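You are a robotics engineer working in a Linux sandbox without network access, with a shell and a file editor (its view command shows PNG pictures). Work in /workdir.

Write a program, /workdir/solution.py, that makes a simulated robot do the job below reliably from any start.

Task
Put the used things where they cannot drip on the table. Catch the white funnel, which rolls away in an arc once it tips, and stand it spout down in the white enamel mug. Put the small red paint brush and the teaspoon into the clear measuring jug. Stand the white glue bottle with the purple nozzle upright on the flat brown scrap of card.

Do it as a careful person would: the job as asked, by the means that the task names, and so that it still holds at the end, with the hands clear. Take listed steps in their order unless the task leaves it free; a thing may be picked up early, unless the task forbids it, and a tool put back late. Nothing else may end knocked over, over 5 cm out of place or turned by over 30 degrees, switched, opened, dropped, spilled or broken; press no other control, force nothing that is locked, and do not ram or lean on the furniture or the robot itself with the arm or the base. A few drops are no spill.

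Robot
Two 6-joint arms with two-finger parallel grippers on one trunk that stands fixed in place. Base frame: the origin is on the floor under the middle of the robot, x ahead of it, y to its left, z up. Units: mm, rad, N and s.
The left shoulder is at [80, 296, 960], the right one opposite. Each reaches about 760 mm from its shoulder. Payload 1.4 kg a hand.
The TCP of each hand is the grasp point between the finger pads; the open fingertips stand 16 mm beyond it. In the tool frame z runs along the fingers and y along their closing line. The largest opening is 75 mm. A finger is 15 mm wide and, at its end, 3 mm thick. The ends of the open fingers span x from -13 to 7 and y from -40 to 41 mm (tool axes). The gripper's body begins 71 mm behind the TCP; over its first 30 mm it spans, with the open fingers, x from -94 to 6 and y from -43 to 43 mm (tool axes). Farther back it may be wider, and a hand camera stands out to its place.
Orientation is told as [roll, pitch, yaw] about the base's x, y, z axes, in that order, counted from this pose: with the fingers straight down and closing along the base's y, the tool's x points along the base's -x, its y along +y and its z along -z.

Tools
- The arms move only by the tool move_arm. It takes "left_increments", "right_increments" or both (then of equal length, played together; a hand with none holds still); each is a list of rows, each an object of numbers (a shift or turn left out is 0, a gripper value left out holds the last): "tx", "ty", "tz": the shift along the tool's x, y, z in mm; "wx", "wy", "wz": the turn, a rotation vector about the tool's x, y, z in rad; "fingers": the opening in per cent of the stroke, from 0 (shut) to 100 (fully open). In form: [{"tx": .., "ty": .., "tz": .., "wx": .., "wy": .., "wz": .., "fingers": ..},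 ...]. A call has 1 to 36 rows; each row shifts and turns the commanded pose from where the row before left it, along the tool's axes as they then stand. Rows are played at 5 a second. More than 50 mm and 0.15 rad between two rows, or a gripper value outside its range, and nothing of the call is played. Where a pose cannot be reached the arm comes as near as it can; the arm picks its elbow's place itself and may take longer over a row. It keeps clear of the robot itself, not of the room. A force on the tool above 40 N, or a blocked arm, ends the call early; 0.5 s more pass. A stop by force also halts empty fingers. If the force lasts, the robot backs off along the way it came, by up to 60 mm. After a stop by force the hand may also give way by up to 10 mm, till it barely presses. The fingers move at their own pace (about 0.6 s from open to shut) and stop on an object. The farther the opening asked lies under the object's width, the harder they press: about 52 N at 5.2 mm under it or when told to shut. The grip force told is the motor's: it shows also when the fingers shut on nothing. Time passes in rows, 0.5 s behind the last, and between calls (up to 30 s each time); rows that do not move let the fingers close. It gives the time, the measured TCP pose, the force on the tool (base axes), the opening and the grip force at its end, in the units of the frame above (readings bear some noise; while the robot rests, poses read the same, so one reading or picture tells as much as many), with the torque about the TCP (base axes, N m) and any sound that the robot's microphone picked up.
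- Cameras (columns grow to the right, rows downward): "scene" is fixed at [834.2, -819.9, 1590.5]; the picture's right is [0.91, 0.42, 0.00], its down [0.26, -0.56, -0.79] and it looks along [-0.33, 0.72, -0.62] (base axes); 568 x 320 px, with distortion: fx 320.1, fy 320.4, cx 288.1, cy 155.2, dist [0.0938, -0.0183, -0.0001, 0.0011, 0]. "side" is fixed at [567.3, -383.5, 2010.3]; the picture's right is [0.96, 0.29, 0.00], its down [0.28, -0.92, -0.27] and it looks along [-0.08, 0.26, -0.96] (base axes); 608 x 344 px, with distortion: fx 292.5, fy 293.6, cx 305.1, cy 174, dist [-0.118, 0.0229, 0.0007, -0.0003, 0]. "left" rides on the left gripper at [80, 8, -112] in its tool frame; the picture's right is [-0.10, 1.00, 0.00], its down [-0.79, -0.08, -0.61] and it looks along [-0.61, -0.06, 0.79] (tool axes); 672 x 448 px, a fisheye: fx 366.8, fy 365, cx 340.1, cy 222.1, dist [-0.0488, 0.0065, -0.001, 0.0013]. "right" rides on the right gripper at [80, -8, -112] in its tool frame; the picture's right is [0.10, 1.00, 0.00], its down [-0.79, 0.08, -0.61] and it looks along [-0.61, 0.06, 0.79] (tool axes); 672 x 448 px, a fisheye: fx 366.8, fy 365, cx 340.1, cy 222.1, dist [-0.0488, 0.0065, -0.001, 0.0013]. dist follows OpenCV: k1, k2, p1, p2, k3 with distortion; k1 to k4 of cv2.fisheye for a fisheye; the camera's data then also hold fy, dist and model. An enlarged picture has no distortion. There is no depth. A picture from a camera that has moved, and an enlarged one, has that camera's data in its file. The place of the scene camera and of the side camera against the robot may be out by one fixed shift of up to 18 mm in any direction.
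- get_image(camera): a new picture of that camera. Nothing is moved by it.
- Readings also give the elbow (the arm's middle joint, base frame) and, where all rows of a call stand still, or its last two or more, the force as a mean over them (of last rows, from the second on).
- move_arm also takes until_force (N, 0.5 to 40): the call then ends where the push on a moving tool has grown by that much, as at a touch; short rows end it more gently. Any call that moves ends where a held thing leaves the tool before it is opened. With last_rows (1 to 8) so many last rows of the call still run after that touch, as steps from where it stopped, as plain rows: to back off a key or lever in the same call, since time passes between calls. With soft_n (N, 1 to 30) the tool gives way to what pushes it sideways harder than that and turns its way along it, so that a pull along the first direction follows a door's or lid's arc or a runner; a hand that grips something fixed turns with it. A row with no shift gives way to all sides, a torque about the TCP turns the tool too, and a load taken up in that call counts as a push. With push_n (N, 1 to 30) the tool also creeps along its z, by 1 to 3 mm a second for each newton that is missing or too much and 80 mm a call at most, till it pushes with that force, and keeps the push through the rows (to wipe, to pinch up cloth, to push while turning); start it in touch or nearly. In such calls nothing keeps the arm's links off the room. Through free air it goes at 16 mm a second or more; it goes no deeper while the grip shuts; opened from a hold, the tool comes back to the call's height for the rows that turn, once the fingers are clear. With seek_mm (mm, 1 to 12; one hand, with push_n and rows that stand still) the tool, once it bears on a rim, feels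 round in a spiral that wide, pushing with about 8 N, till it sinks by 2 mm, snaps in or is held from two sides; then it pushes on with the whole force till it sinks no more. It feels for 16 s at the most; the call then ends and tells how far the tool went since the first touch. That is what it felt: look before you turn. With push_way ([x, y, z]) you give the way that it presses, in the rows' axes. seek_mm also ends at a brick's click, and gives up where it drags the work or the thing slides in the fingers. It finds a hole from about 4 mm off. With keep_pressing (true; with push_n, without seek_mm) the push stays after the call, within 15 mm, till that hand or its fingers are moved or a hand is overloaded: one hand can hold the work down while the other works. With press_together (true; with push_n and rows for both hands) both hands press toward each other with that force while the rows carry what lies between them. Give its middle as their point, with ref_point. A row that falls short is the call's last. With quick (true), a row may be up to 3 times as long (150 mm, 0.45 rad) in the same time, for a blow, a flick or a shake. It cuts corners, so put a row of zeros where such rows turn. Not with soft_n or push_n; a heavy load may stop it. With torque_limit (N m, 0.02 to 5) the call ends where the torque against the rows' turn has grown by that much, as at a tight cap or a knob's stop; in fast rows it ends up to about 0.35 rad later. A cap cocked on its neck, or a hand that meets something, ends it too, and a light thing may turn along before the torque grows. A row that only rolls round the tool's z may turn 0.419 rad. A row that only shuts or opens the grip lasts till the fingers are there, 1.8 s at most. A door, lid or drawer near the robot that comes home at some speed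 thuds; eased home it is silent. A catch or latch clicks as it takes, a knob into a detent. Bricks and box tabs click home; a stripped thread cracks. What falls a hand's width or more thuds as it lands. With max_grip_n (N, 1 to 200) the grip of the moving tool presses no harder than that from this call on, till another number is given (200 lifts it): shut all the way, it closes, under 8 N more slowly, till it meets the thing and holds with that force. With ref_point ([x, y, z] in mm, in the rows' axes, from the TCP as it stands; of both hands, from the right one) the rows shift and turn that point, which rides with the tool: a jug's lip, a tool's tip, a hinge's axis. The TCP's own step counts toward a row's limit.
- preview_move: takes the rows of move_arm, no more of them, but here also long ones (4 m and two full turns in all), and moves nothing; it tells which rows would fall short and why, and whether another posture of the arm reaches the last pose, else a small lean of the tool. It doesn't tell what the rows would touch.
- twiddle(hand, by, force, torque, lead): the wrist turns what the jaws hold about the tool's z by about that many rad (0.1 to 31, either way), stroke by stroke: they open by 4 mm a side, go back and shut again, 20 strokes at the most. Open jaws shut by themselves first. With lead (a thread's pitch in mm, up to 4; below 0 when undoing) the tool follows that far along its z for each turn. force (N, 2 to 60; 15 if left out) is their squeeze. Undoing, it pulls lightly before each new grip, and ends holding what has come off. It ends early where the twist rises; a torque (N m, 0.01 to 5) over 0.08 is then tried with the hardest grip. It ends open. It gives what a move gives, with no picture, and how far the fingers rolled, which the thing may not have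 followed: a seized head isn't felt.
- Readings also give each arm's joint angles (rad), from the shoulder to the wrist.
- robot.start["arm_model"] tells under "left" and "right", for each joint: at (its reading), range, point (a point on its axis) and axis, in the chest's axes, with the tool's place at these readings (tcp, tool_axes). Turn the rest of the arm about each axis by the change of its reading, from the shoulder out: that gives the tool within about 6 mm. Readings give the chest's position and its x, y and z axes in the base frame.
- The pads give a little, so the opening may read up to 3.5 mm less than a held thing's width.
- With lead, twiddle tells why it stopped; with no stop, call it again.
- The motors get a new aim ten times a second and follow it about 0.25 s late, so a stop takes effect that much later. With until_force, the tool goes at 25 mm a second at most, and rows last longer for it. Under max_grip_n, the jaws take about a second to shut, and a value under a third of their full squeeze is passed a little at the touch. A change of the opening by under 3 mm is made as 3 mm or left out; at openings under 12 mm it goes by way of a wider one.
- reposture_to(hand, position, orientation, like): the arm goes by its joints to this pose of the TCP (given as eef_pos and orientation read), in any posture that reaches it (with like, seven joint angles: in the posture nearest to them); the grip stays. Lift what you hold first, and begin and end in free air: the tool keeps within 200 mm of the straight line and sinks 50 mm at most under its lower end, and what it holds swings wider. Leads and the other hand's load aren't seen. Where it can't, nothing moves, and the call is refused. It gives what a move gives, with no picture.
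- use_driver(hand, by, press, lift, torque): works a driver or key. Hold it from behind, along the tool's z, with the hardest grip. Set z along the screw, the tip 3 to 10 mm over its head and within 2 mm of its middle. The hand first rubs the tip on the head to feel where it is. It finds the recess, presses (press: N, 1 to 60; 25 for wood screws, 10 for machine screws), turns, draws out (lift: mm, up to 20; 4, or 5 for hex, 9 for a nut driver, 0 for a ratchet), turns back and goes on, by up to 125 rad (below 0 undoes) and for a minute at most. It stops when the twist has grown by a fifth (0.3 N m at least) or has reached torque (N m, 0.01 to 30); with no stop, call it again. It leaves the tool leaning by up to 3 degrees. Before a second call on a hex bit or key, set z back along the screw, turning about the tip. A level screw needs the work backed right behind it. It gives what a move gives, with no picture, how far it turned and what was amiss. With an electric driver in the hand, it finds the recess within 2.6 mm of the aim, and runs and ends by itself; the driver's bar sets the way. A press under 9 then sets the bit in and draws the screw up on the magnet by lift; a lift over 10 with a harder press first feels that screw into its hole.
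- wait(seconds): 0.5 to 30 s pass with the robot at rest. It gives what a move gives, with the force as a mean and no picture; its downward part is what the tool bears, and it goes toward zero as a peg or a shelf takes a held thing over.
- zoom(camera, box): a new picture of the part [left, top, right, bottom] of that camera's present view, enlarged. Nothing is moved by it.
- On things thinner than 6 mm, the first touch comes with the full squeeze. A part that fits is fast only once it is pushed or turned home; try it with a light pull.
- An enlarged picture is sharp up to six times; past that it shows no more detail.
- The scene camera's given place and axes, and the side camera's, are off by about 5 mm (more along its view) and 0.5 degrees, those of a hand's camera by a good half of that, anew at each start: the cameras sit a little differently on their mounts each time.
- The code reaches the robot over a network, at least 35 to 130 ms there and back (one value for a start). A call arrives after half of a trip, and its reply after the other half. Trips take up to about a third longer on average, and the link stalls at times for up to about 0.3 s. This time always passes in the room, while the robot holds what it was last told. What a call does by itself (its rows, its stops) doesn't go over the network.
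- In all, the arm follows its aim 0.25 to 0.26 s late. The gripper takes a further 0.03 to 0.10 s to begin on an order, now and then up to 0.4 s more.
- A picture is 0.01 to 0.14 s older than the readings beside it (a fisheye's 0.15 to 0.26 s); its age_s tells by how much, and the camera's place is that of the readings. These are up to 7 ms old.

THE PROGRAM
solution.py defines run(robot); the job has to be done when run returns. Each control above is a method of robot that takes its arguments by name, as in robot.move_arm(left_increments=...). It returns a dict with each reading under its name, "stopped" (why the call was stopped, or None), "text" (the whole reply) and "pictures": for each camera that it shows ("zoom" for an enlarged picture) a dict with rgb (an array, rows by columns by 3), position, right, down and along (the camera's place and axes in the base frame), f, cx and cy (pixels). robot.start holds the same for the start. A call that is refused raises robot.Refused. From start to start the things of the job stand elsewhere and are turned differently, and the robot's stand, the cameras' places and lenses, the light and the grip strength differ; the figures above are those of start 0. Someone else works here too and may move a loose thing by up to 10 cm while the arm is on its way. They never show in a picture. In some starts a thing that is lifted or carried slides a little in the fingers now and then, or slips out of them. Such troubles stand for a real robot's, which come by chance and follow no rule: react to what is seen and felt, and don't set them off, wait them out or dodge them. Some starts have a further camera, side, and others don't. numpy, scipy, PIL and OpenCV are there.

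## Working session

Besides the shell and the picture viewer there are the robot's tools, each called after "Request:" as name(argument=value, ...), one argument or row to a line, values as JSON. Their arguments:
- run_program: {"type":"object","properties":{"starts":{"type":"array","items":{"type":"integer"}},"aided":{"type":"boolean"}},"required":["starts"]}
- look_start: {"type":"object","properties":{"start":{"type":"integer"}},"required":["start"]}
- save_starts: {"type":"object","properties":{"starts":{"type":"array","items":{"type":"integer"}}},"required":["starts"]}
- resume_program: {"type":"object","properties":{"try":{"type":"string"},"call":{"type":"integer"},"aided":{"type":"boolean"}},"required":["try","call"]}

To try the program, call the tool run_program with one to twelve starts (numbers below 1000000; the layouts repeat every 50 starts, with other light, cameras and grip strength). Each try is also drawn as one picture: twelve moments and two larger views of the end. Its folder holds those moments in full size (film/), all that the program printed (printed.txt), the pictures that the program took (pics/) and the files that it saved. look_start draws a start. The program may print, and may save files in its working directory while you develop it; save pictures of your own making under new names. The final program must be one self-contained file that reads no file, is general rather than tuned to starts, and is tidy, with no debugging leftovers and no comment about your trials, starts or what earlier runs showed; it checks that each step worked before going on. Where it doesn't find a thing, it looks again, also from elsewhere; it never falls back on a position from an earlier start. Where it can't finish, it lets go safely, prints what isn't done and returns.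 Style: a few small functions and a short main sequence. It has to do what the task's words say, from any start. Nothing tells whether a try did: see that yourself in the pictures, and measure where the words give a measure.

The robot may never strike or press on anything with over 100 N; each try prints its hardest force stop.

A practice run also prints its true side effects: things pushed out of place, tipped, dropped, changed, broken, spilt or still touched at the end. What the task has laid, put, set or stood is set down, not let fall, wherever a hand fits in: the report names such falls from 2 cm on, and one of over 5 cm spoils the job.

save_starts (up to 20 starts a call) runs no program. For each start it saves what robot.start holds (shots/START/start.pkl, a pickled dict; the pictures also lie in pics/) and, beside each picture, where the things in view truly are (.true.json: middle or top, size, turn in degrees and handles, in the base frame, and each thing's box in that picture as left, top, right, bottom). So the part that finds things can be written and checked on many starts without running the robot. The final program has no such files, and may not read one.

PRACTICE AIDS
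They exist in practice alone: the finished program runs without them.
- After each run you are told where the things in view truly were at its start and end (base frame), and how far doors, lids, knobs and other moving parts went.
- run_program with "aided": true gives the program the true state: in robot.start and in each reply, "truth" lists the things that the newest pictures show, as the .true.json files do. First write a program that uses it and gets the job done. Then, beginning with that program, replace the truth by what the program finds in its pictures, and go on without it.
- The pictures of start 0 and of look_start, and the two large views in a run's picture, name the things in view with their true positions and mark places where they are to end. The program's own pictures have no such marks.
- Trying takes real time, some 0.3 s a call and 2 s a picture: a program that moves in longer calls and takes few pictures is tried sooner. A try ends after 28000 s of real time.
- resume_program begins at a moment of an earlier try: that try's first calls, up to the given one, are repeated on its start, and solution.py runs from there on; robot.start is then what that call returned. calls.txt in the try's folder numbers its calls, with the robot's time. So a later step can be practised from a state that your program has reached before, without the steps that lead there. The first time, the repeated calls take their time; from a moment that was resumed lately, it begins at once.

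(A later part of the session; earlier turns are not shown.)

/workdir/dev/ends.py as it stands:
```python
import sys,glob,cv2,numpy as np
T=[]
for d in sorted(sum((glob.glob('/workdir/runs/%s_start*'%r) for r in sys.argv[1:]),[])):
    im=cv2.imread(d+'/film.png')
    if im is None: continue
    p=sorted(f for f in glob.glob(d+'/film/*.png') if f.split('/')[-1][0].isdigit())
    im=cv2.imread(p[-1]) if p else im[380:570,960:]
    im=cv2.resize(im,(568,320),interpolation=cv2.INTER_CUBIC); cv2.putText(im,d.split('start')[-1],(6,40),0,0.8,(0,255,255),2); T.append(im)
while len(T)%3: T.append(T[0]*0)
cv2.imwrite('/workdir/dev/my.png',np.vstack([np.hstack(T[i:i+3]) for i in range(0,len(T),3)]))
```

View /workdir/dev/my.png

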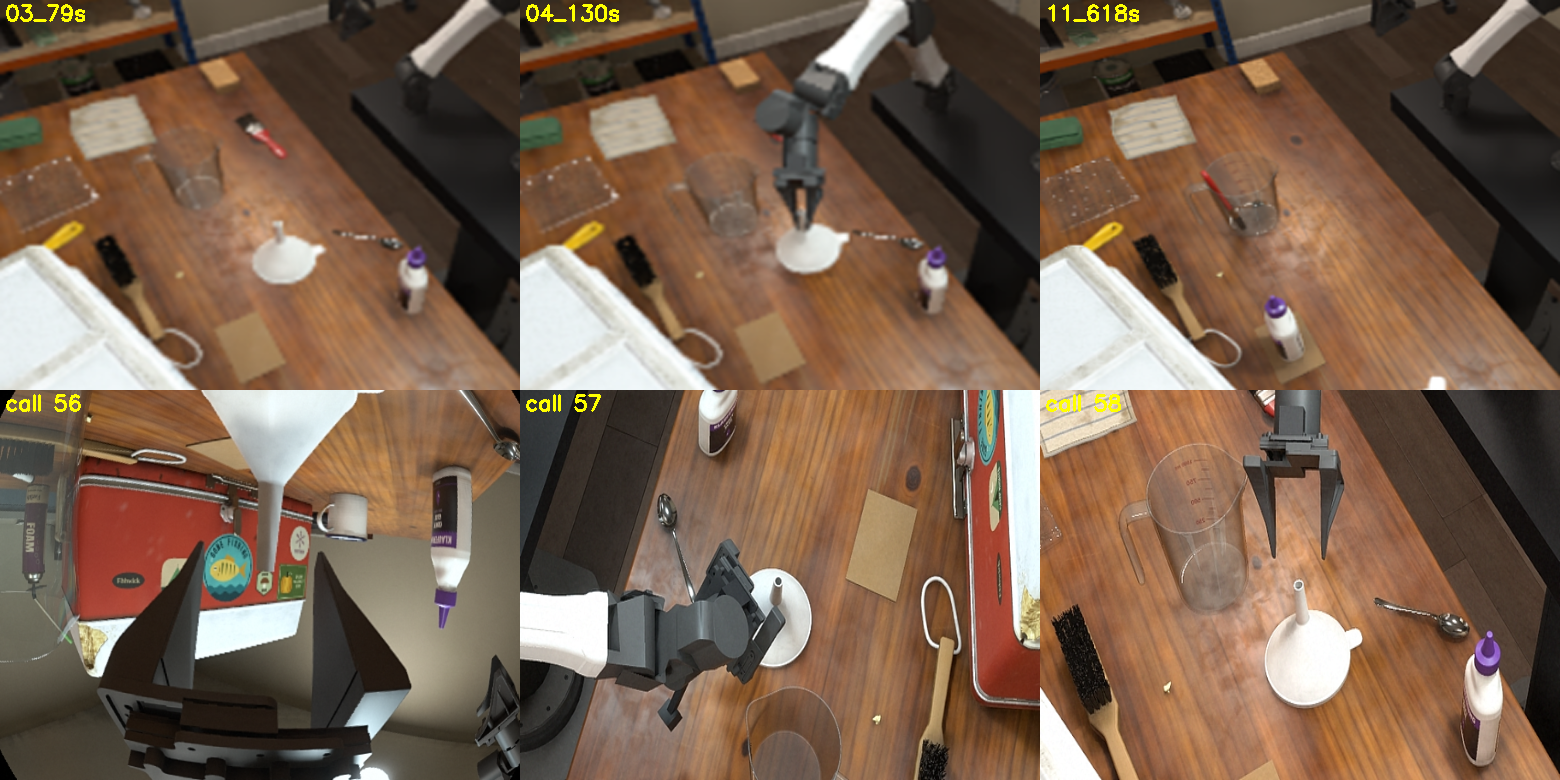

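Request:
run_program(
  starts=[810014,810015,810017,810018,810019,810021],
)

```text
start 810014: the program ran to its end; ended at 614 s after 540 calls; force stops 0; side effects: none; picture: runs/081_start810014/film.png
truly, at the start (base frame, mm): funnel middle [593.0, -55.0, 942.0], turned -4.0 degrees; enamel mug middle [638.0, 316.0, 920.0], turned 71.0 degrees; paint brush middle [439.0, -358.0, 887.0], turned -99.0 degrees; measuring jug middle [671.0, -320.0, 952.0], turned 143.0 degrees; teaspoon middle [431.0, -66.0, 887.0], turned -171.0 degrees; glue bottle middle [502.0, 238.0, 967.0], turned -177.0 degrees; scrap card middle [729.0, 40.0, 881.0], turned -90.0 degrees; sanding block middle [480.0, -700.0, 895.0], turned -90.0 degrees
truly, at the end (base frame, mm): funnel middle [638.0, 310.0, 946.0], turned 49.0 degrees; enamel mug middle [638.0, 316.0, 920.0], turned 71.0 degrees; paint brush middle [718.0, -326.0, 970.0], turned -177.0 degrees; measuring jug middle [671.0, -320.0, 952.0], turned 143.0 degrees; teaspoon middle [684.0, -344.0, 934.0], turned 156.0 degrees; glue bottle middle [729.0, 42.0, 970.0], turned 158.0 degrees; scrap card middle [729.0, 40.0, 881.0], turned -90.0 degrees
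truly, parts that move: cooler latch turns from 0 (shut) to 90 (open) degrees: -0 at the start, -0 to -0 on the way, -0 at the end; tool case clasp turns from 0 (shut) to 75 (open) degrees: 0 at the start, 0 to 0 on the way, 0 at the end; tool case lid turns from 0 (shut) to 105 (open) degrees: -0 at the start, -0 to -0 on the way, -0 at the end; plain end carrying handle turns from 0 (shut) to 168 (open) degrees: -0 at the start, -0 to -0 on the way, -0 at the end; cooler lid turns from 0 (shut) to 100 (open) degrees: -0 at the start, -0 to -0 on the way, -0 at the end; drain end carrying handle turns from 0 (shut) to 168 (open) degrees: -0 at the start, -0 to -0 on the way, -0 at the end
deliver brush - the right arm stopped: stopped in row 7 (right hand): the held thing left the tool; the commanded pose is now the measured one

start 810015: the program ran to its end; ended at 483 s after 460 calls; force stops 0; side effects: none; picture: runs/081_start810015/film.png
truly, at the start (base frame, mm): funnel middle [501.0, 87.0, 942.0], turned 13.0 degrees; enamel mug middle [583.0, 327.0, 920.0], turned 162.0 degrees; paint brush middle [400.0, -402.0, 887.0], turned -86.0 degrees; measuring jug middle [650.0, -258.0, 952.0], turned -134.0 degrees; teaspoon middle [460.0, -110.0, 887.0], turned -33.0 degrees; glue bottle middle [369.0, 270.0, 967.0], turned 97.0 degrees; scrap card middle [679.0, 90.0, 881.0], turned -90.0 degrees; sanding block middle [430.0, -650.0, 895.0], turned -90.0 degrees
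truly, at the end (base frame, mm): funnel middle [601.0, 314.0, 946.0], turned -70.0 degrees; enamel mug middle [583.0, 327.0, 920.0], turned 162.0 degrees; paint brush middle [695.0, -245.0, 970.0], turned -179.0 degrees; measuring jug middle [650.0, -258.0, 952.0], turned -134.0 degrees; teaspoon middle [673.0, -243.0, 949.0], turned -179.0 degrees; glue bottle middle [683.0, 91.0, 970.0], turned 88.0 degrees; scrap card middle [679.0, 90.0, 881.0], turned -90.0 degrees; sanding block middle [430.0, -650.0, 895.0], turned -90.0 degrees
truly, parts that move: cooler latch turns from 0 (shut) to 90 (open) degrees: -0 at the start, -0 to -0 on the way, -0 at the end; tool case lid turns from 0 (shut) to 105 (open) degrees: -0 at the start, -0 to -0 on the way, -0 at the end; tool case clasp turns from 0 (shut) to 75 (open) degrees: 0 at the start, 0 to 0 on the way, 0 at the end; plain end carrying handle turns from 0 (shut) to 168 (open) degrees: -0 at the start, -0 to -0 on the way, -0 at the end; cooler lid turns from 0 (shut) to 100 (open) degrees: -0 at the start, -0 to -0 on the way, -0 at the end; drain end carrying handle turns from 0 (shut) to 168 (open) degrees: -0 at the start, -0 to -0 on the way, -0 at the end
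deliver brush - the brush or its goal has moved

start 810017: the program ran to its end; ended at 532 s after 476 calls; force stops 0; side effects: none; picture: runs/081_start810017/film.png
truly, at the start (base frame, mm): funnel middle [555.0, -49.0, 942.0], turned 91.0 degrees; enamel mug middle [600.0, 209.0, 920.0], turned 1.0 degrees; paint brush middle [445.0, -242.0, 887.0], turned 147.0 degrees; measuring jug middle [709.0, -276.0, 952.0], turned -93.0 degrees; teaspoon middle [414.0, -58.0, 887.0], turned 76.0 degrees; glue bottle middle [430.0, 332.0, 967.0], turned -62.0 degrees; scrap card middle [729.0, 90.0, 881.0], turned -90.0 degrees; sanding block middle [480.0, -650.0, 895.0], turned -90.0 degrees
truly, at the end (base frame, mm): funnel middle [586.0, 198.0, 946.0], turned -82.0 degrees; enamel mug middle [600.0, 209.0, 920.0], turned 1.0 degrees; paint brush middle [740.0, -263.0, 968.0], turned 180.0 degrees; measuring jug middle [709.0, -276.0, 952.0], turned -93.0 degrees; teaspoon middle [718.0, -252.0, 948.0], turned 175.0 degrees; glue bottle middle [731.0, 85.0, 970.0], turned -93.0 degrees; scrap card middle [729.0, 90.0, 881.0], turned -90.0 degrees
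truly, parts that move: cooler latch turns from 0 (shut) to 90 (open) degrees: -0 at the start, -0 to -0 on the way, -0 at the end; plain end carrying handle turns from 0 (shut) to 168 (open) degrees: -0 at the start, -0 to -0 on the way, -0 at the end; tool case lid turns from 0 (shut) to 105 (open) degrees: -0 at the start, -0 to -0 on the way, -0 at the end; tool case clasp turns from 0 (shut) to 75 (open) degrees: 0 at the start, 0 to 0 on the way, 0 at the end; drain end carrying handle turns from 0 (shut) to 168 (open) degrees: -0 at the start, -0 to -0 on the way, -0 at the end; cooler lid turns from 0 (shut) to 100 (open) degrees: -0 at the start, -0 to -0 on the way, -0 at the end

start 810018: the program ran to its end; ended at 988 s after 853 calls; force stops 0; side effects: none; picture: runs/081_start810018/film.png
truly, at the start (base frame, mm): funnel middle [564.0, 118.0, 942.0], turned 3.0 degrees; enamel mug middle [642.0, 400.0, 920.0], turned 13.0 degrees; paint brush middle [450.0, -319.0, 887.0], turned 54.0 degrees; measuring jug middle [629.0, -246.0, 952.0], turned 60.0 degrees; teaspoon middle [426.0, -98.0, 887.0], turned 114.0 degrees; glue bottle middle [429.0, 251.0, 967.0], turned 76.0 degrees; scrap card middle [729.0, 140.0, 881.0], turned -90.0 degrees; sanding block middle [480.0, -600.0, 895.0], turned -90.0 degrees
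truly, at the end (base frame, mm): funnel middle [634.0, 407.0, 946.0], turned 48.0 degrees; enamel mug middle [642.0, 400.0, 920.0], turned 13.0 degrees; paint brush middle [662.0, -262.0, 971.0], turned 177.0 degrees; measuring jug middle [629.0, -246.0, 952.0], turned 60.0 degrees; teaspoon middle [636.0, -243.0, 943.0], turned -179.0 degrees; glue bottle middle [732.0, 144.0, 970.0], turned 32.0 degrees; scrap card middle [729.0, 140.0, 881.0], turned -90.0 degrees; sanding block middle [480.0, -600.0, 895.0], turned -90.0 degrees
truly, parts that move: cooler latch turns from 0 (shut) to 90 (open) degrees: -0 at the start, -0 to -0 on the way, -0 at the end; tool case clasp turns from 0 (shut) to 75 (open) degrees: 0 at the start, 0 to 0 on the way, 0 at the end; plain end carrying handle turns from 0 (shut) to 168 (open) degrees: -0 at the start, -0 to -0 on the way, -0 at the end; cooler lid turns from 0 (shut) to 100 (open) degrees: -0 at the start, -0 to -0 on the way, -0 at the end; drain end carrying handle turns from 0 (shut) to 168 (open) degrees: -0 at the start, -0 to -0 on the way, -0 at the end
deliver spoon - the right arm stopped: stopped in row 7 (right hand): the held thing left the tool; the commanded pose is now the measured one
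deliver spoon - no way to move the spoon
deliver spoon - the right arm stopped: stopped in row 12 (right hand): the held thing left the tool; the commanded pose is now the measured one
deliver spoon - the spoon is no longer held

start 810019: the program ran to its end; ended at 607 s after 567 calls; force stops 0; side effects: none; picture: runs/081_start810019/film.png
truly, at the start (base frame, mm): funnel middle [520.0, 55.0, 942.0], turned 2.0 degrees; enamel mug middle [570.0, 210.0, 920.0], turned -32.0 degrees; paint brush middle [463.0, -411.0, 887.0], turned -89.0 degrees; measuring jug middle [698.0, -246.0, 952.0], turned 93.0 degrees; teaspoon middle [565.0, -150.0, 887.0], turned 68.0 degrees; glue bottle middle [473.0, 380.0, 967.0], turned 98.0 degrees; scrap card middle [729.0, 90.0, 881.0], turned -90.0 degrees; sanding block middle [480.0, -650.0, 895.0], turned -90.0 degrees
truly, at the end (base frame, mm): funnel middle [562.0, 227.0, 946.0], turned 55.0 degrees; enamel mug middle [570.0, 210.0, 920.0], turned -32.0 degrees; paint brush middle [735.0, -260.0, 970.0], turned 178.0 degrees; measuring jug middle [698.0, -246.0, 952.0], turned 94.0 degrees; teaspoon middle [711.0, -259.0, 949.0], turned 178.0 degrees; glue bottle middle [729.0, 91.0, 970.0], turned 92.0 degrees; scrap card middle [729.0, 90.0, 881.0], turned -90.0 degrees
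truly, parts that move: cooler latch turns from 0 (shut) to 90 (open) degrees: -0 at the start, -0 to -0 on the way, -0 at the end; tool case clasp turns from 0 (shut) to 75 (open) degrees: 0 at the start, 0 to 0 on the way, 0 at the end; plain end carrying handle turns from 0 (shut) to 168 (open) degrees: -0 at the start, -0 to -0 on the way, -0 at the end; tool case lid turns from 0 (shut) to 105 (open) degrees: -0 at the start, -0 to -0 on the way, -0 at the end; drain end carrying handle turns from 0 (shut) to 168 (open) degrees: -0 at the start, -0 to -0 on the way, -0 at the end; cooler lid turns from 0 (shut) to 100 (open) degrees: -0 at the start, -0 to -0 on the way, -0 at the end
deliver bottle - the left arm stopped: stopped (left hand): the held thing left the tool; the commanded pose is now the measured one

start 810021: the program ran to its end; ended at 522 s after 531 calls; force stops 0; side effects: none; picture: runs/081_start810021/film.png
truly, at the start (base frame, mm): funnel middle [602.0, 54.0, 942.0], turned -81.0 degrees; enamel mug middle [628.0, 320.0, 920.0], turned 36.0 degrees; paint brush middle [446.0, -417.0, 887.0], turned -102.0 degrees; measuring jug middle [663.0, -241.0, 952.0], turned 25.0 degrees; teaspoon middle [583.0, -74.0, 887.0], turned -172.0 degrees; glue bottle middle [470.0, 151.0, 967.0], turned 136.0 degrees; scrap card middle [729.0, 90.0, 881.0], turned -90.0 degrees; sanding block middle [480.0, -650.0, 895.0], turned -90.0 degrees
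truly, at the end (base frame, mm): funnel middle [608.0, 321.0, 946.0], turned 122.0 degrees; enamel mug middle [628.0, 320.0, 920.0], turned 36.0 degrees; paint brush middle [686.0, -250.0, 970.0], turned 179.0 degrees; measuring jug middle [663.0, -241.0, 952.0], turned 25.0 degrees; teaspoon middle [648.0, -245.0, 944.0], turned 170.0 degrees; glue bottle middle [724.0, 90.0, 970.0], turned 162.0 degrees; scrap card middle [729.0, 90.0, 881.0], turned -90.0 degrees
truly, parts that move: cooler latch turns from 0 (shut) to 90 (open) degrees: -0 at the start, -0 to -0 on the way, -0 at the end; tool case clasp turns from 0 (shut) to 75 (open) degrees: 0 at the start, 0 to 0 on the way, 0 at the end; plain end carrying handle turns from 0 (shut) to 168 (open) degrees: -0 at the start, -0 to -0 on the way, -0 at the end; tool case lid turns from 0 (shut) to 105 (open) degrees: -0 at the start, -0 to -0 on the way, -0 at the end; cooler lid turns from 0 (shut) to 100 (open) degrees: -0 at the start, -0 to -0 on the way, -0 at the end; drain end carrying handle turns from 0 (shut) to 168 (open) degrees: -0 at the start, -0 to -0 on the way, -0 at the end
deliver brush - the brush or its goal has moved
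```

Request:
run_program(
  starts=[810022,810023,810024,810027,810028,810029],
)

```text
start 810022: the program ran to its end; ended at 530 s after 514 calls; force stops 0; side effects: none; picture: runs/082_start810022/film.png
truly, at the start (base frame, mm): funnel middle [596.0, 83.0, 942.0], turned -30.0 degrees; enamel mug middle [625.0, 317.0, 920.0], turned 149.0 degrees; paint brush middle [451.0, -278.0, 887.0], turned 126.0 degrees; measuring jug middle [713.0, -337.0, 952.0], turned 119.0 degrees; teaspoon middle [455.0, -95.0, 887.0], turned 51.0 degrees; glue bottle middle [487.0, 213.0, 967.0], turned -26.0 degrees; scrap card middle [729.0, 40.0, 881.0], turned -90.0 degrees; sanding block middle [480.0, -700.0, 895.0], turned -90.0 degrees
truly, at the end (base frame, mm): funnel middle [643.0, 316.0, 946.0], turned 49.0 degrees; enamel mug middle [625.0, 317.0, 920.0], turned 149.0 degrees; paint brush middle [742.0, -354.0, 966.0], turned -178.0 degrees; measuring jug middle [713.0, -337.0, 952.0], turned 119.0 degrees; teaspoon middle [714.0, -371.0, 937.0], turned 147.0 degrees; glue bottle middle [717.0, 49.0, 970.0], turned -28.0 degrees; scrap card middle [729.0, 40.0, 881.0], turned -90.0 degrees
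truly, parts that move: cooler latch turns from 0 (shut) to 90 (open) degrees: -0 at the start, -0 to -0 on the way, -0 at the end; tool case clasp turns from 0 (shut) to 75 (open) degrees: 0 at the start, 0 to 0 on the way, 0 at the end; plain end carrying handle turns from 0 (shut) to 168 (open) degrees: -0 at the start, -0 to -0 on the way, -0 at the end; tool case lid turns from 0 (shut) to 105 (open) degrees: -0 at the start, -0 to -0 on the way, -0 at the end; cooler lid turns from 0 (shut) to 100 (open) degrees: -0 at the start, -0 to -0 on the way, -0 at the end; drain end carrying handle turns from 0 (shut) to 168 (open) degrees: -0 at the start, -0 to -0 on the way, -0 at the end
deliver brush - the brush or its goal has moved

start 810023: the program ran to its end; ended at 486 s after 518 calls; force stops 0; side effects: none; picture: runs/082_start810023/film.png
truly, at the start (base frame, mm): funnel middle [575.0, -95.0, 942.0], turned -103.0 degrees; enamel mug middle [608.0, 300.0, 920.0], turned -97.0 degrees; paint brush middle [442.0, -420.0, 887.0], turned -66.0 degrees; measuring jug middle [676.0, -268.0, 952.0], turned -178.0 degrees; teaspoon middle [481.0, -233.0, 887.0], turned 173.0 degrees; glue bottle middle [476.0, 222.0, 967.0], turned 70.0 degrees; scrap card middle [729.0, 90.0, 881.0], turned -90.0 degrees; sanding block middle [480.0, -650.0, 895.0], turned -90.0 degrees
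truly, at the end (base frame, mm): funnel middle [619.0, 323.0, 946.0], turned 57.0 degrees; enamel mug middle [608.0, 300.0, 920.0], turned -97.0 degrees; paint brush middle [680.0, -271.0, 960.0], turned 9.0 degrees; measuring jug middle [674.0, -261.0, 952.0], turned 175.0 degrees; teaspoon middle [708.0, -250.0, 938.0], turned 154.0 degrees; glue bottle middle [730.0, 92.0, 970.0], turned 89.0 degrees; scrap card middle [729.0, 90.0, 881.0], turned -90.0 degrees
truly, parts that move: cooler latch turns from 0 (shut) to 90 (open) degrees: -0 at the start, -0 to -0 on the way, -0 at the end; tool case clasp turns from 0 (shut) to 75 (open) degrees: 0 at the start, 0 to 0 on the way, 0 at the end; plain end carrying handle turns from 0 (shut) to 168 (open) degrees: -0 at the start, -0 to -0 on the way, -0 at the end; tool case lid turns from 0 (shut) to 105 (open) degrees: -0 at the start, -0 to -0 on the way, -0 at the end; cooler lid turns from 0 (shut) to 100 (open) degrees: -0 at the start, -0 to -0 on the way, -0 at the end; drain end carrying handle turns from 0 (shut) to 168 (open) degrees: -0 at the start, -0 to -0 on the way, -0 at the end

start 810024: the program ran to its end; ended at 445 s after 407 calls; force stops 0; side effects: none; picture: runs/082_start810024/film.png
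truly, at the start (base frame, mm): funnel middle [534.0, 40.0, 942.0], turned -115.0 degrees; enamel mug middle [559.0, 310.0, 920.0], turned -58.0 degrees; paint brush middle [427.0, -250.0, 887.0], turned -3.0 degrees; measuring jug middle [527.0, -372.0, 952.0], turned 175.0 degrees; teaspoon middle [399.0, -81.0, 887.0], turned 103.0 degrees; glue bottle middle [354.0, 255.0, 967.0], turned 100.0 degrees; scrap card middle [679.0, 90.0, 881.0], turned -90.0 degrees; sanding block middle [430.0, -650.0, 895.0], turned -90.0 degrees
truly, at the end (base frame, mm): funnel middle [541.0, 328.0, 946.0], turned 157.0 degrees; enamel mug middle [559.0, 310.0, 920.0], turned -58.0 degrees; paint brush middle [526.0, -336.0, 971.0], turned -60.0 degrees; measuring jug middle [527.0, -372.0, 952.0], turned 175.0 degrees; teaspoon middle [564.0, -364.0, 947.0], turned -125.0 degrees; glue bottle middle [681.0, 93.0, 970.0], turned 83.0 degrees; scrap card middle [679.0, 90.0, 881.0], turned -90.0 degrees; sanding block middle [430.0, -650.0, 895.0], turned -90.0 degrees
truly, parts that move: cooler latch turns from 0 (shut) to 90 (open) degrees: -0 at the start, -0 to -0 on the way, -0 at the end; tool case clasp turns from 0 (shut) to 75 (open) degrees: 0 at the start, 0 to 0 on the way, 0 at the end; tool case lid turns from 0 (shut) to 105 (open) degrees: -0 at the start, -0 to -0 on the way, -0 at the end; plain end carrying handle turns from 0 (shut) to 168 (open) degrees: -0 at the start, -0 to -0 on the way, -0 at the end; cooler lid turns from 0 (shut) to 100 (open) degrees: -0 at the start, -0 to -0 on the way, -0 at the end; drain end carrying handle turns from 0 (shut) to 168 (open) degrees: -0 at the start, -0 to -0 on the way, -0 at the end

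start 810027: the program ran to its end; ended at 550 s after 499 calls; force stops 0; side effects: none; picture: runs/082_start810027/film.png
truly, at the start (base frame, mm): funnel middle [559.0, -40.0, 942.0], turned 64.0 degrees; enamel mug middle [540.0, 168.0, 920.0], turned -36.0 degrees; paint brush middle [417.0, -532.0, 887.0], turned -108.0 degrees; measuring jug middle [634.0, -416.0, 952.0], turned 51.0 degrees; teaspoon middle [565.0, -237.0, 887.0], turned -24.0 degrees; glue bottle middle [418.0, 59.0, 967.0], turned -6.0 degrees; scrap card middle [729.0, -60.0, 881.0], turned -90.0 degrees
truly, at the end (base frame, mm): funnel middle [534.0, 160.0, 946.0], turned -57.0 degrees; enamel mug middle [540.0, 168.0, 920.0], turned -36.0 degrees; paint brush middle [662.0, -428.0, 970.0], turned 179.0 degrees; measuring jug middle [634.0, -416.0, 952.0], turned 51.0 degrees; teaspoon middle [626.0, -444.0, 938.0], turned 170.0 degrees; glue bottle middle [722.0, -58.0, 970.0], turned 28.0 degrees; scrap card middle [729.0, -60.0, 881.0], turned -90.0 degrees
truly, parts that move: cooler latch turns from 0 (shut) to 90 (open) degrees: -0 at the start, -0 to -0 on the way, -0 at the end; tool case clasp turns from 0 (shut) to 75 (open) degrees: 0 at the start, 0 to 0 on the way, 0 at the end; tool case lid turns from 0 (shut) to 105 (open) degrees: -0 at the start, -0 to -0 on the way, -0 at the end; plain end carrying handle turns from 0 (shut) to 168 (open) degrees: -0 at the start, -0 to -0 on the way, -0 at the end; cooler lid turns from 0 (shut) to 100 (open) degrees: -0 at the start, -0 to -0 on the way, -0 at the end; drain end carrying handle turns from 0 (shut) to 168 (open) degrees: -0 at the start, -0 to -0 on the way, -0 at the end
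deliver funnel - the funnel or its goal has moved

start 810028: the program ran to its end; ended at 571 s after 554 calls; force stops 0; side effects: none; picture: runs/082_start810028/film.png
truly, at the start (base frame, mm): funnel middle [580.0, -10.0, 942.0], turned 90.0 degrees; enamel mug middle [601.0, 147.0, 920.0], turned -63.0 degrees; paint brush middle [401.0, -505.0, 887.0], turned -90.0 degrees; measuring jug middle [652.0, -448.0, 952.0], turned -33.0 degrees; teaspoon middle [503.0, -139.0, 887.0], turned -154.0 degrees; glue bottle middle [430.0, 256.0, 967.0], turned -100.0 degrees; scrap card middle [729.0, 40.0, 881.0], turned -90.0 degrees; sanding block middle [480.0, -700.0, 895.0], turned -90.0 degrees
truly, at the end (base frame, mm): funnel middle [606.0, 149.0, 946.0], turned -63.0 degrees; enamel mug middle [601.0, 147.0, 920.0], turned -63.0 degrees; paint brush middle [676.0, -439.0, 970.0], turned 180.0 degrees; measuring jug middle [652.0, -448.0, 952.0], turned -33.0 degrees; teaspoon middle [655.0, -433.0, 950.0], turned 179.0 degrees; glue bottle middle [733.0, 41.0, 970.0], turned -69.0 degrees; scrap card middle [729.0, 40.0, 881.0], turned -90.0 degrees
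truly, parts that move: cooler latch turns from 0 (shut) to 90 (open) degrees: -0 at the start, -0 to -0 on the way, -0 at the end; tool case clasp turns from 0 (shut) to 75 (open) degrees: 0 at the start, 0 to 0 on the way, 0 at the end; tool case lid turns from 0 (shut) to 105 (open) degrees: -0 at the start, -0 to -0 on the way, -0 at the end; plain end carrying handle turns from 0 (shut) to 168 (open) degrees: -0 at the start, -0 to -0 on the way, -0 at the end; cooler lid turns from 0 (shut) to 100 (open) degrees: -0 at the start, -0 to -0 on the way, -0 at the end; drain end carrying handle turns from 0 (shut) to 168 (open) degrees: -0 at the start, -0 to -0 on the way, -0 at the end
deliver spoon - the spoon or its goal has moved

start 810029: the program ran to its end; ended at 529 s after 509 calls; force stops 0; side effects: none; picture: runs/082_start810029/film.png
truly, at the start (base frame, mm): funnel middle [470.0, 93.0, 942.0], turned 154.0 degrees; enamel mug middle [549.0, 406.0, 920.0], turned -136.0 degrees; paint brush middle [424.0, -257.0, 887.0], turned -79.0 degrees; measuring jug middle [726.0, -316.0, 952.0], turned 49.0 degrees; teaspoon middle [500.0, -62.0, 887.0], turned -144.0 degrees; glue bottle middle [461.0, 233.0, 967.0], turned -132.0 degrees; scrap card middle [729.0, 140.0, 881.0], turned -90.0 degrees; sanding block middle [480.0, -600.0, 895.0], turned -90.0 degrees
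truly, at the end (base frame, mm): funnel middle [567.0, 406.0, 946.0], turned -44.0 degrees; enamel mug middle [549.0, 406.0, 920.0], turned -136.0 degrees; paint brush middle [754.0, -333.0, 971.0], turned -178.0 degrees; measuring jug middle [726.0, -316.0, 952.0], turned 49.0 degrees; teaspoon middle [730.0, -338.0, 949.0], turned 175.0 degrees; glue bottle middle [728.0, 143.0, 970.0], turned 165.0 degrees; scrap card middle [729.0, 140.0, 881.0], turned -90.0 degrees; sanding block middle [480.0, -600.0, 895.0], turned -90.0 degrees
truly, parts that move: cooler latch turns from 0 (shut) to 90 (open) degrees: -0 at the start, -0 to -0 on the way, -0 at the end; tool case clasp turns from 0 (shut) to 75 (open) degrees: 0 at the start, 0 to 0 on the way, 0 at the end; plain end carrying handle turns from 0 (shut) to 168 (open) degrees: -0 at the start, -0 to -0 on the way, -0 at the end; cooler lid turns from 0 (shut) to 100 (open) degrees: -0 at the start, -0 to -0 on the way, -0 at the end; drain end carrying handle turns from 0 (shut) to 168 (open) degrees: -0 at the start, -0 to -0 on the way, -0 at the end
deliver spoon - the spoon or its goal has moved
```

```bash
cd /workdir/dev; python ends.py 081 082
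```

```text
(no output)
```

View /workdir/dev/my.png

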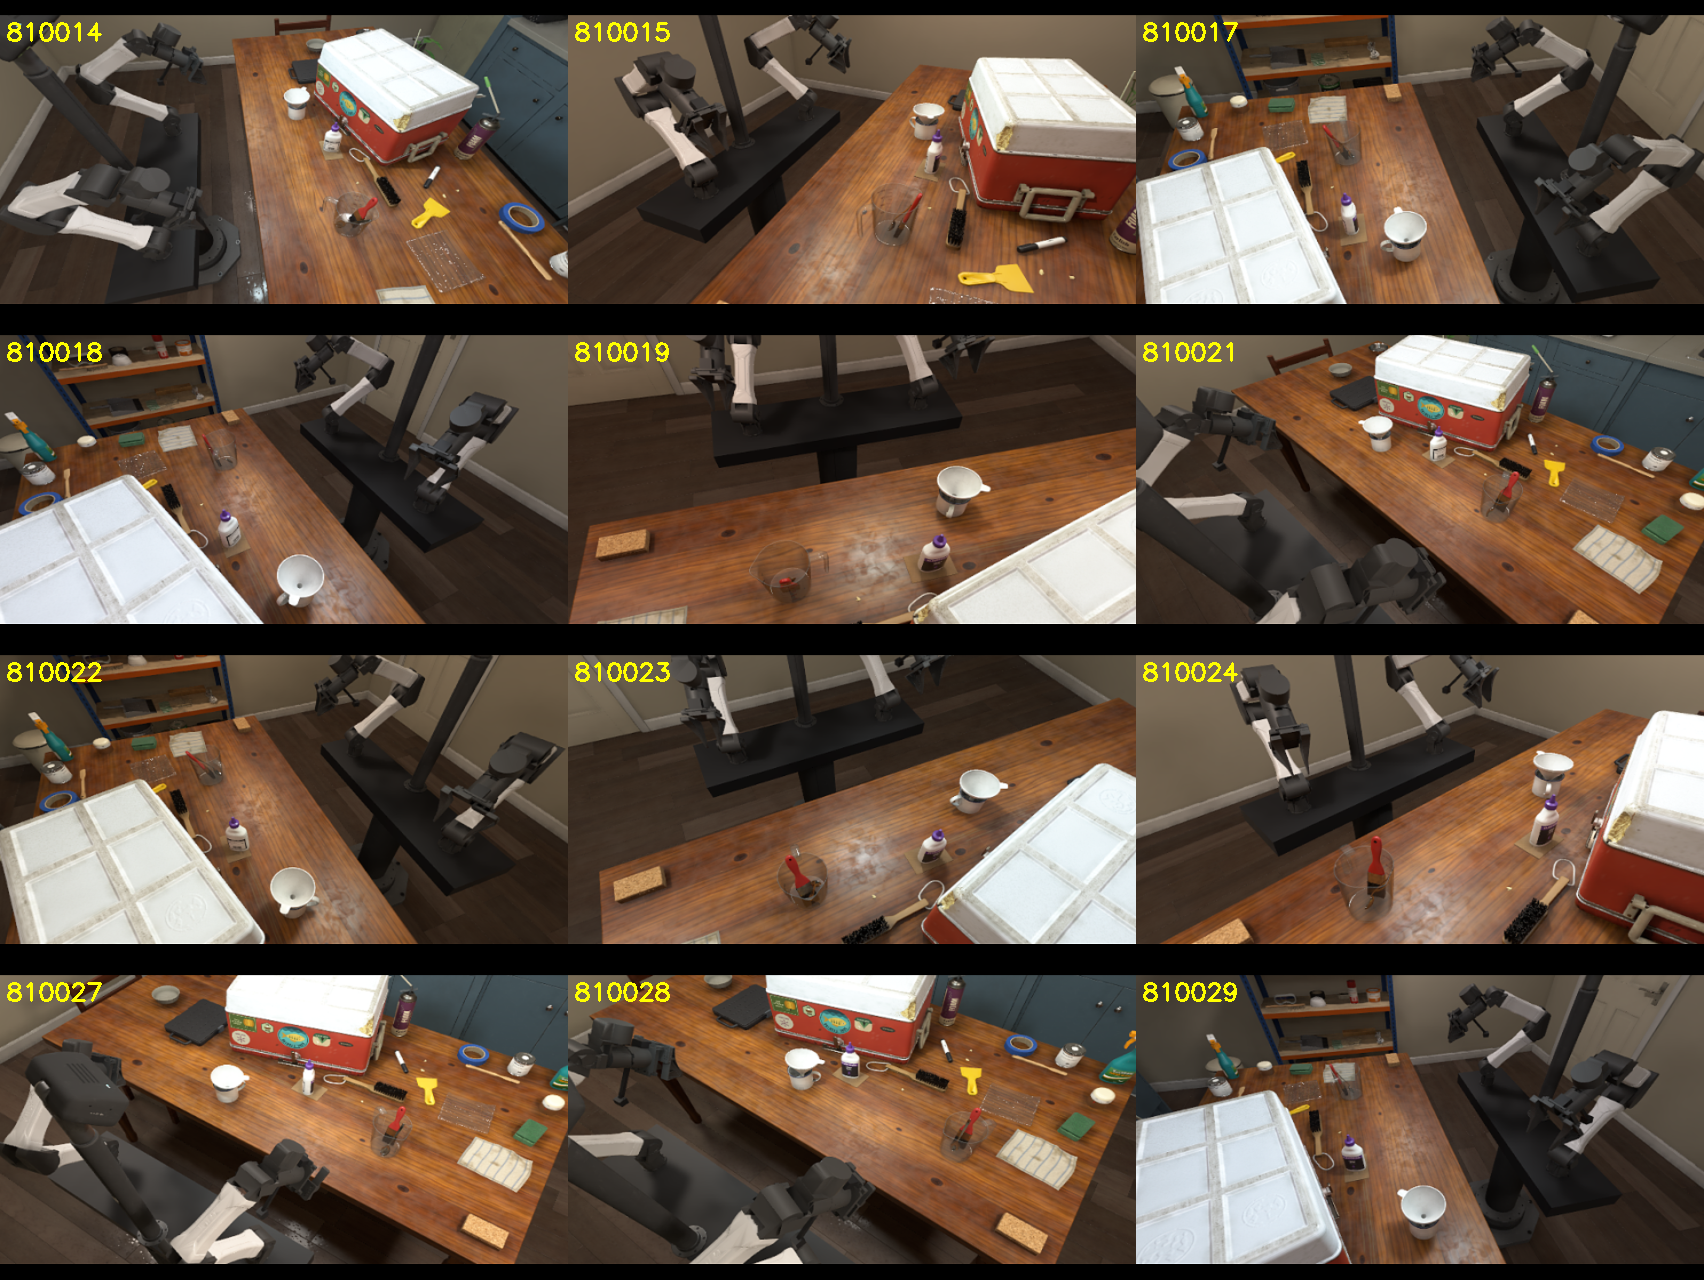

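```bash
cd /workdir; cmp solution.py runs/082_start810029/solution.py && echo same; for w in spoon brush bottle funnel; do echo $w slips in $(grep -lE "deliver $w - .*(left the tool|no longer held)" runs/079*/printed.txt runs/08[0-2]*/printed.txt | wc -l); done; echo any $(grep -lE "left the tool|no longer held" runs/079*/printed.txt runs/08[0-2]*/printed.txt | wc -l); echo missed $(grep -l "missed" runs/079*/printed.txt runs/08[0-2]*/printed.txt | wc -l); echo notdone $(grep -l "Not done" runs/079*/printed.txt runs/08[0-2]*/printed.txt | wc -l); ls -d runs/079* runs/08[0-2]* | wc -l
```

```text
same
spoon slips in 6
brush slips in 3
bottle slips in 2
funnel slips in 0
any 8
missed 3
notdone 0
24
```

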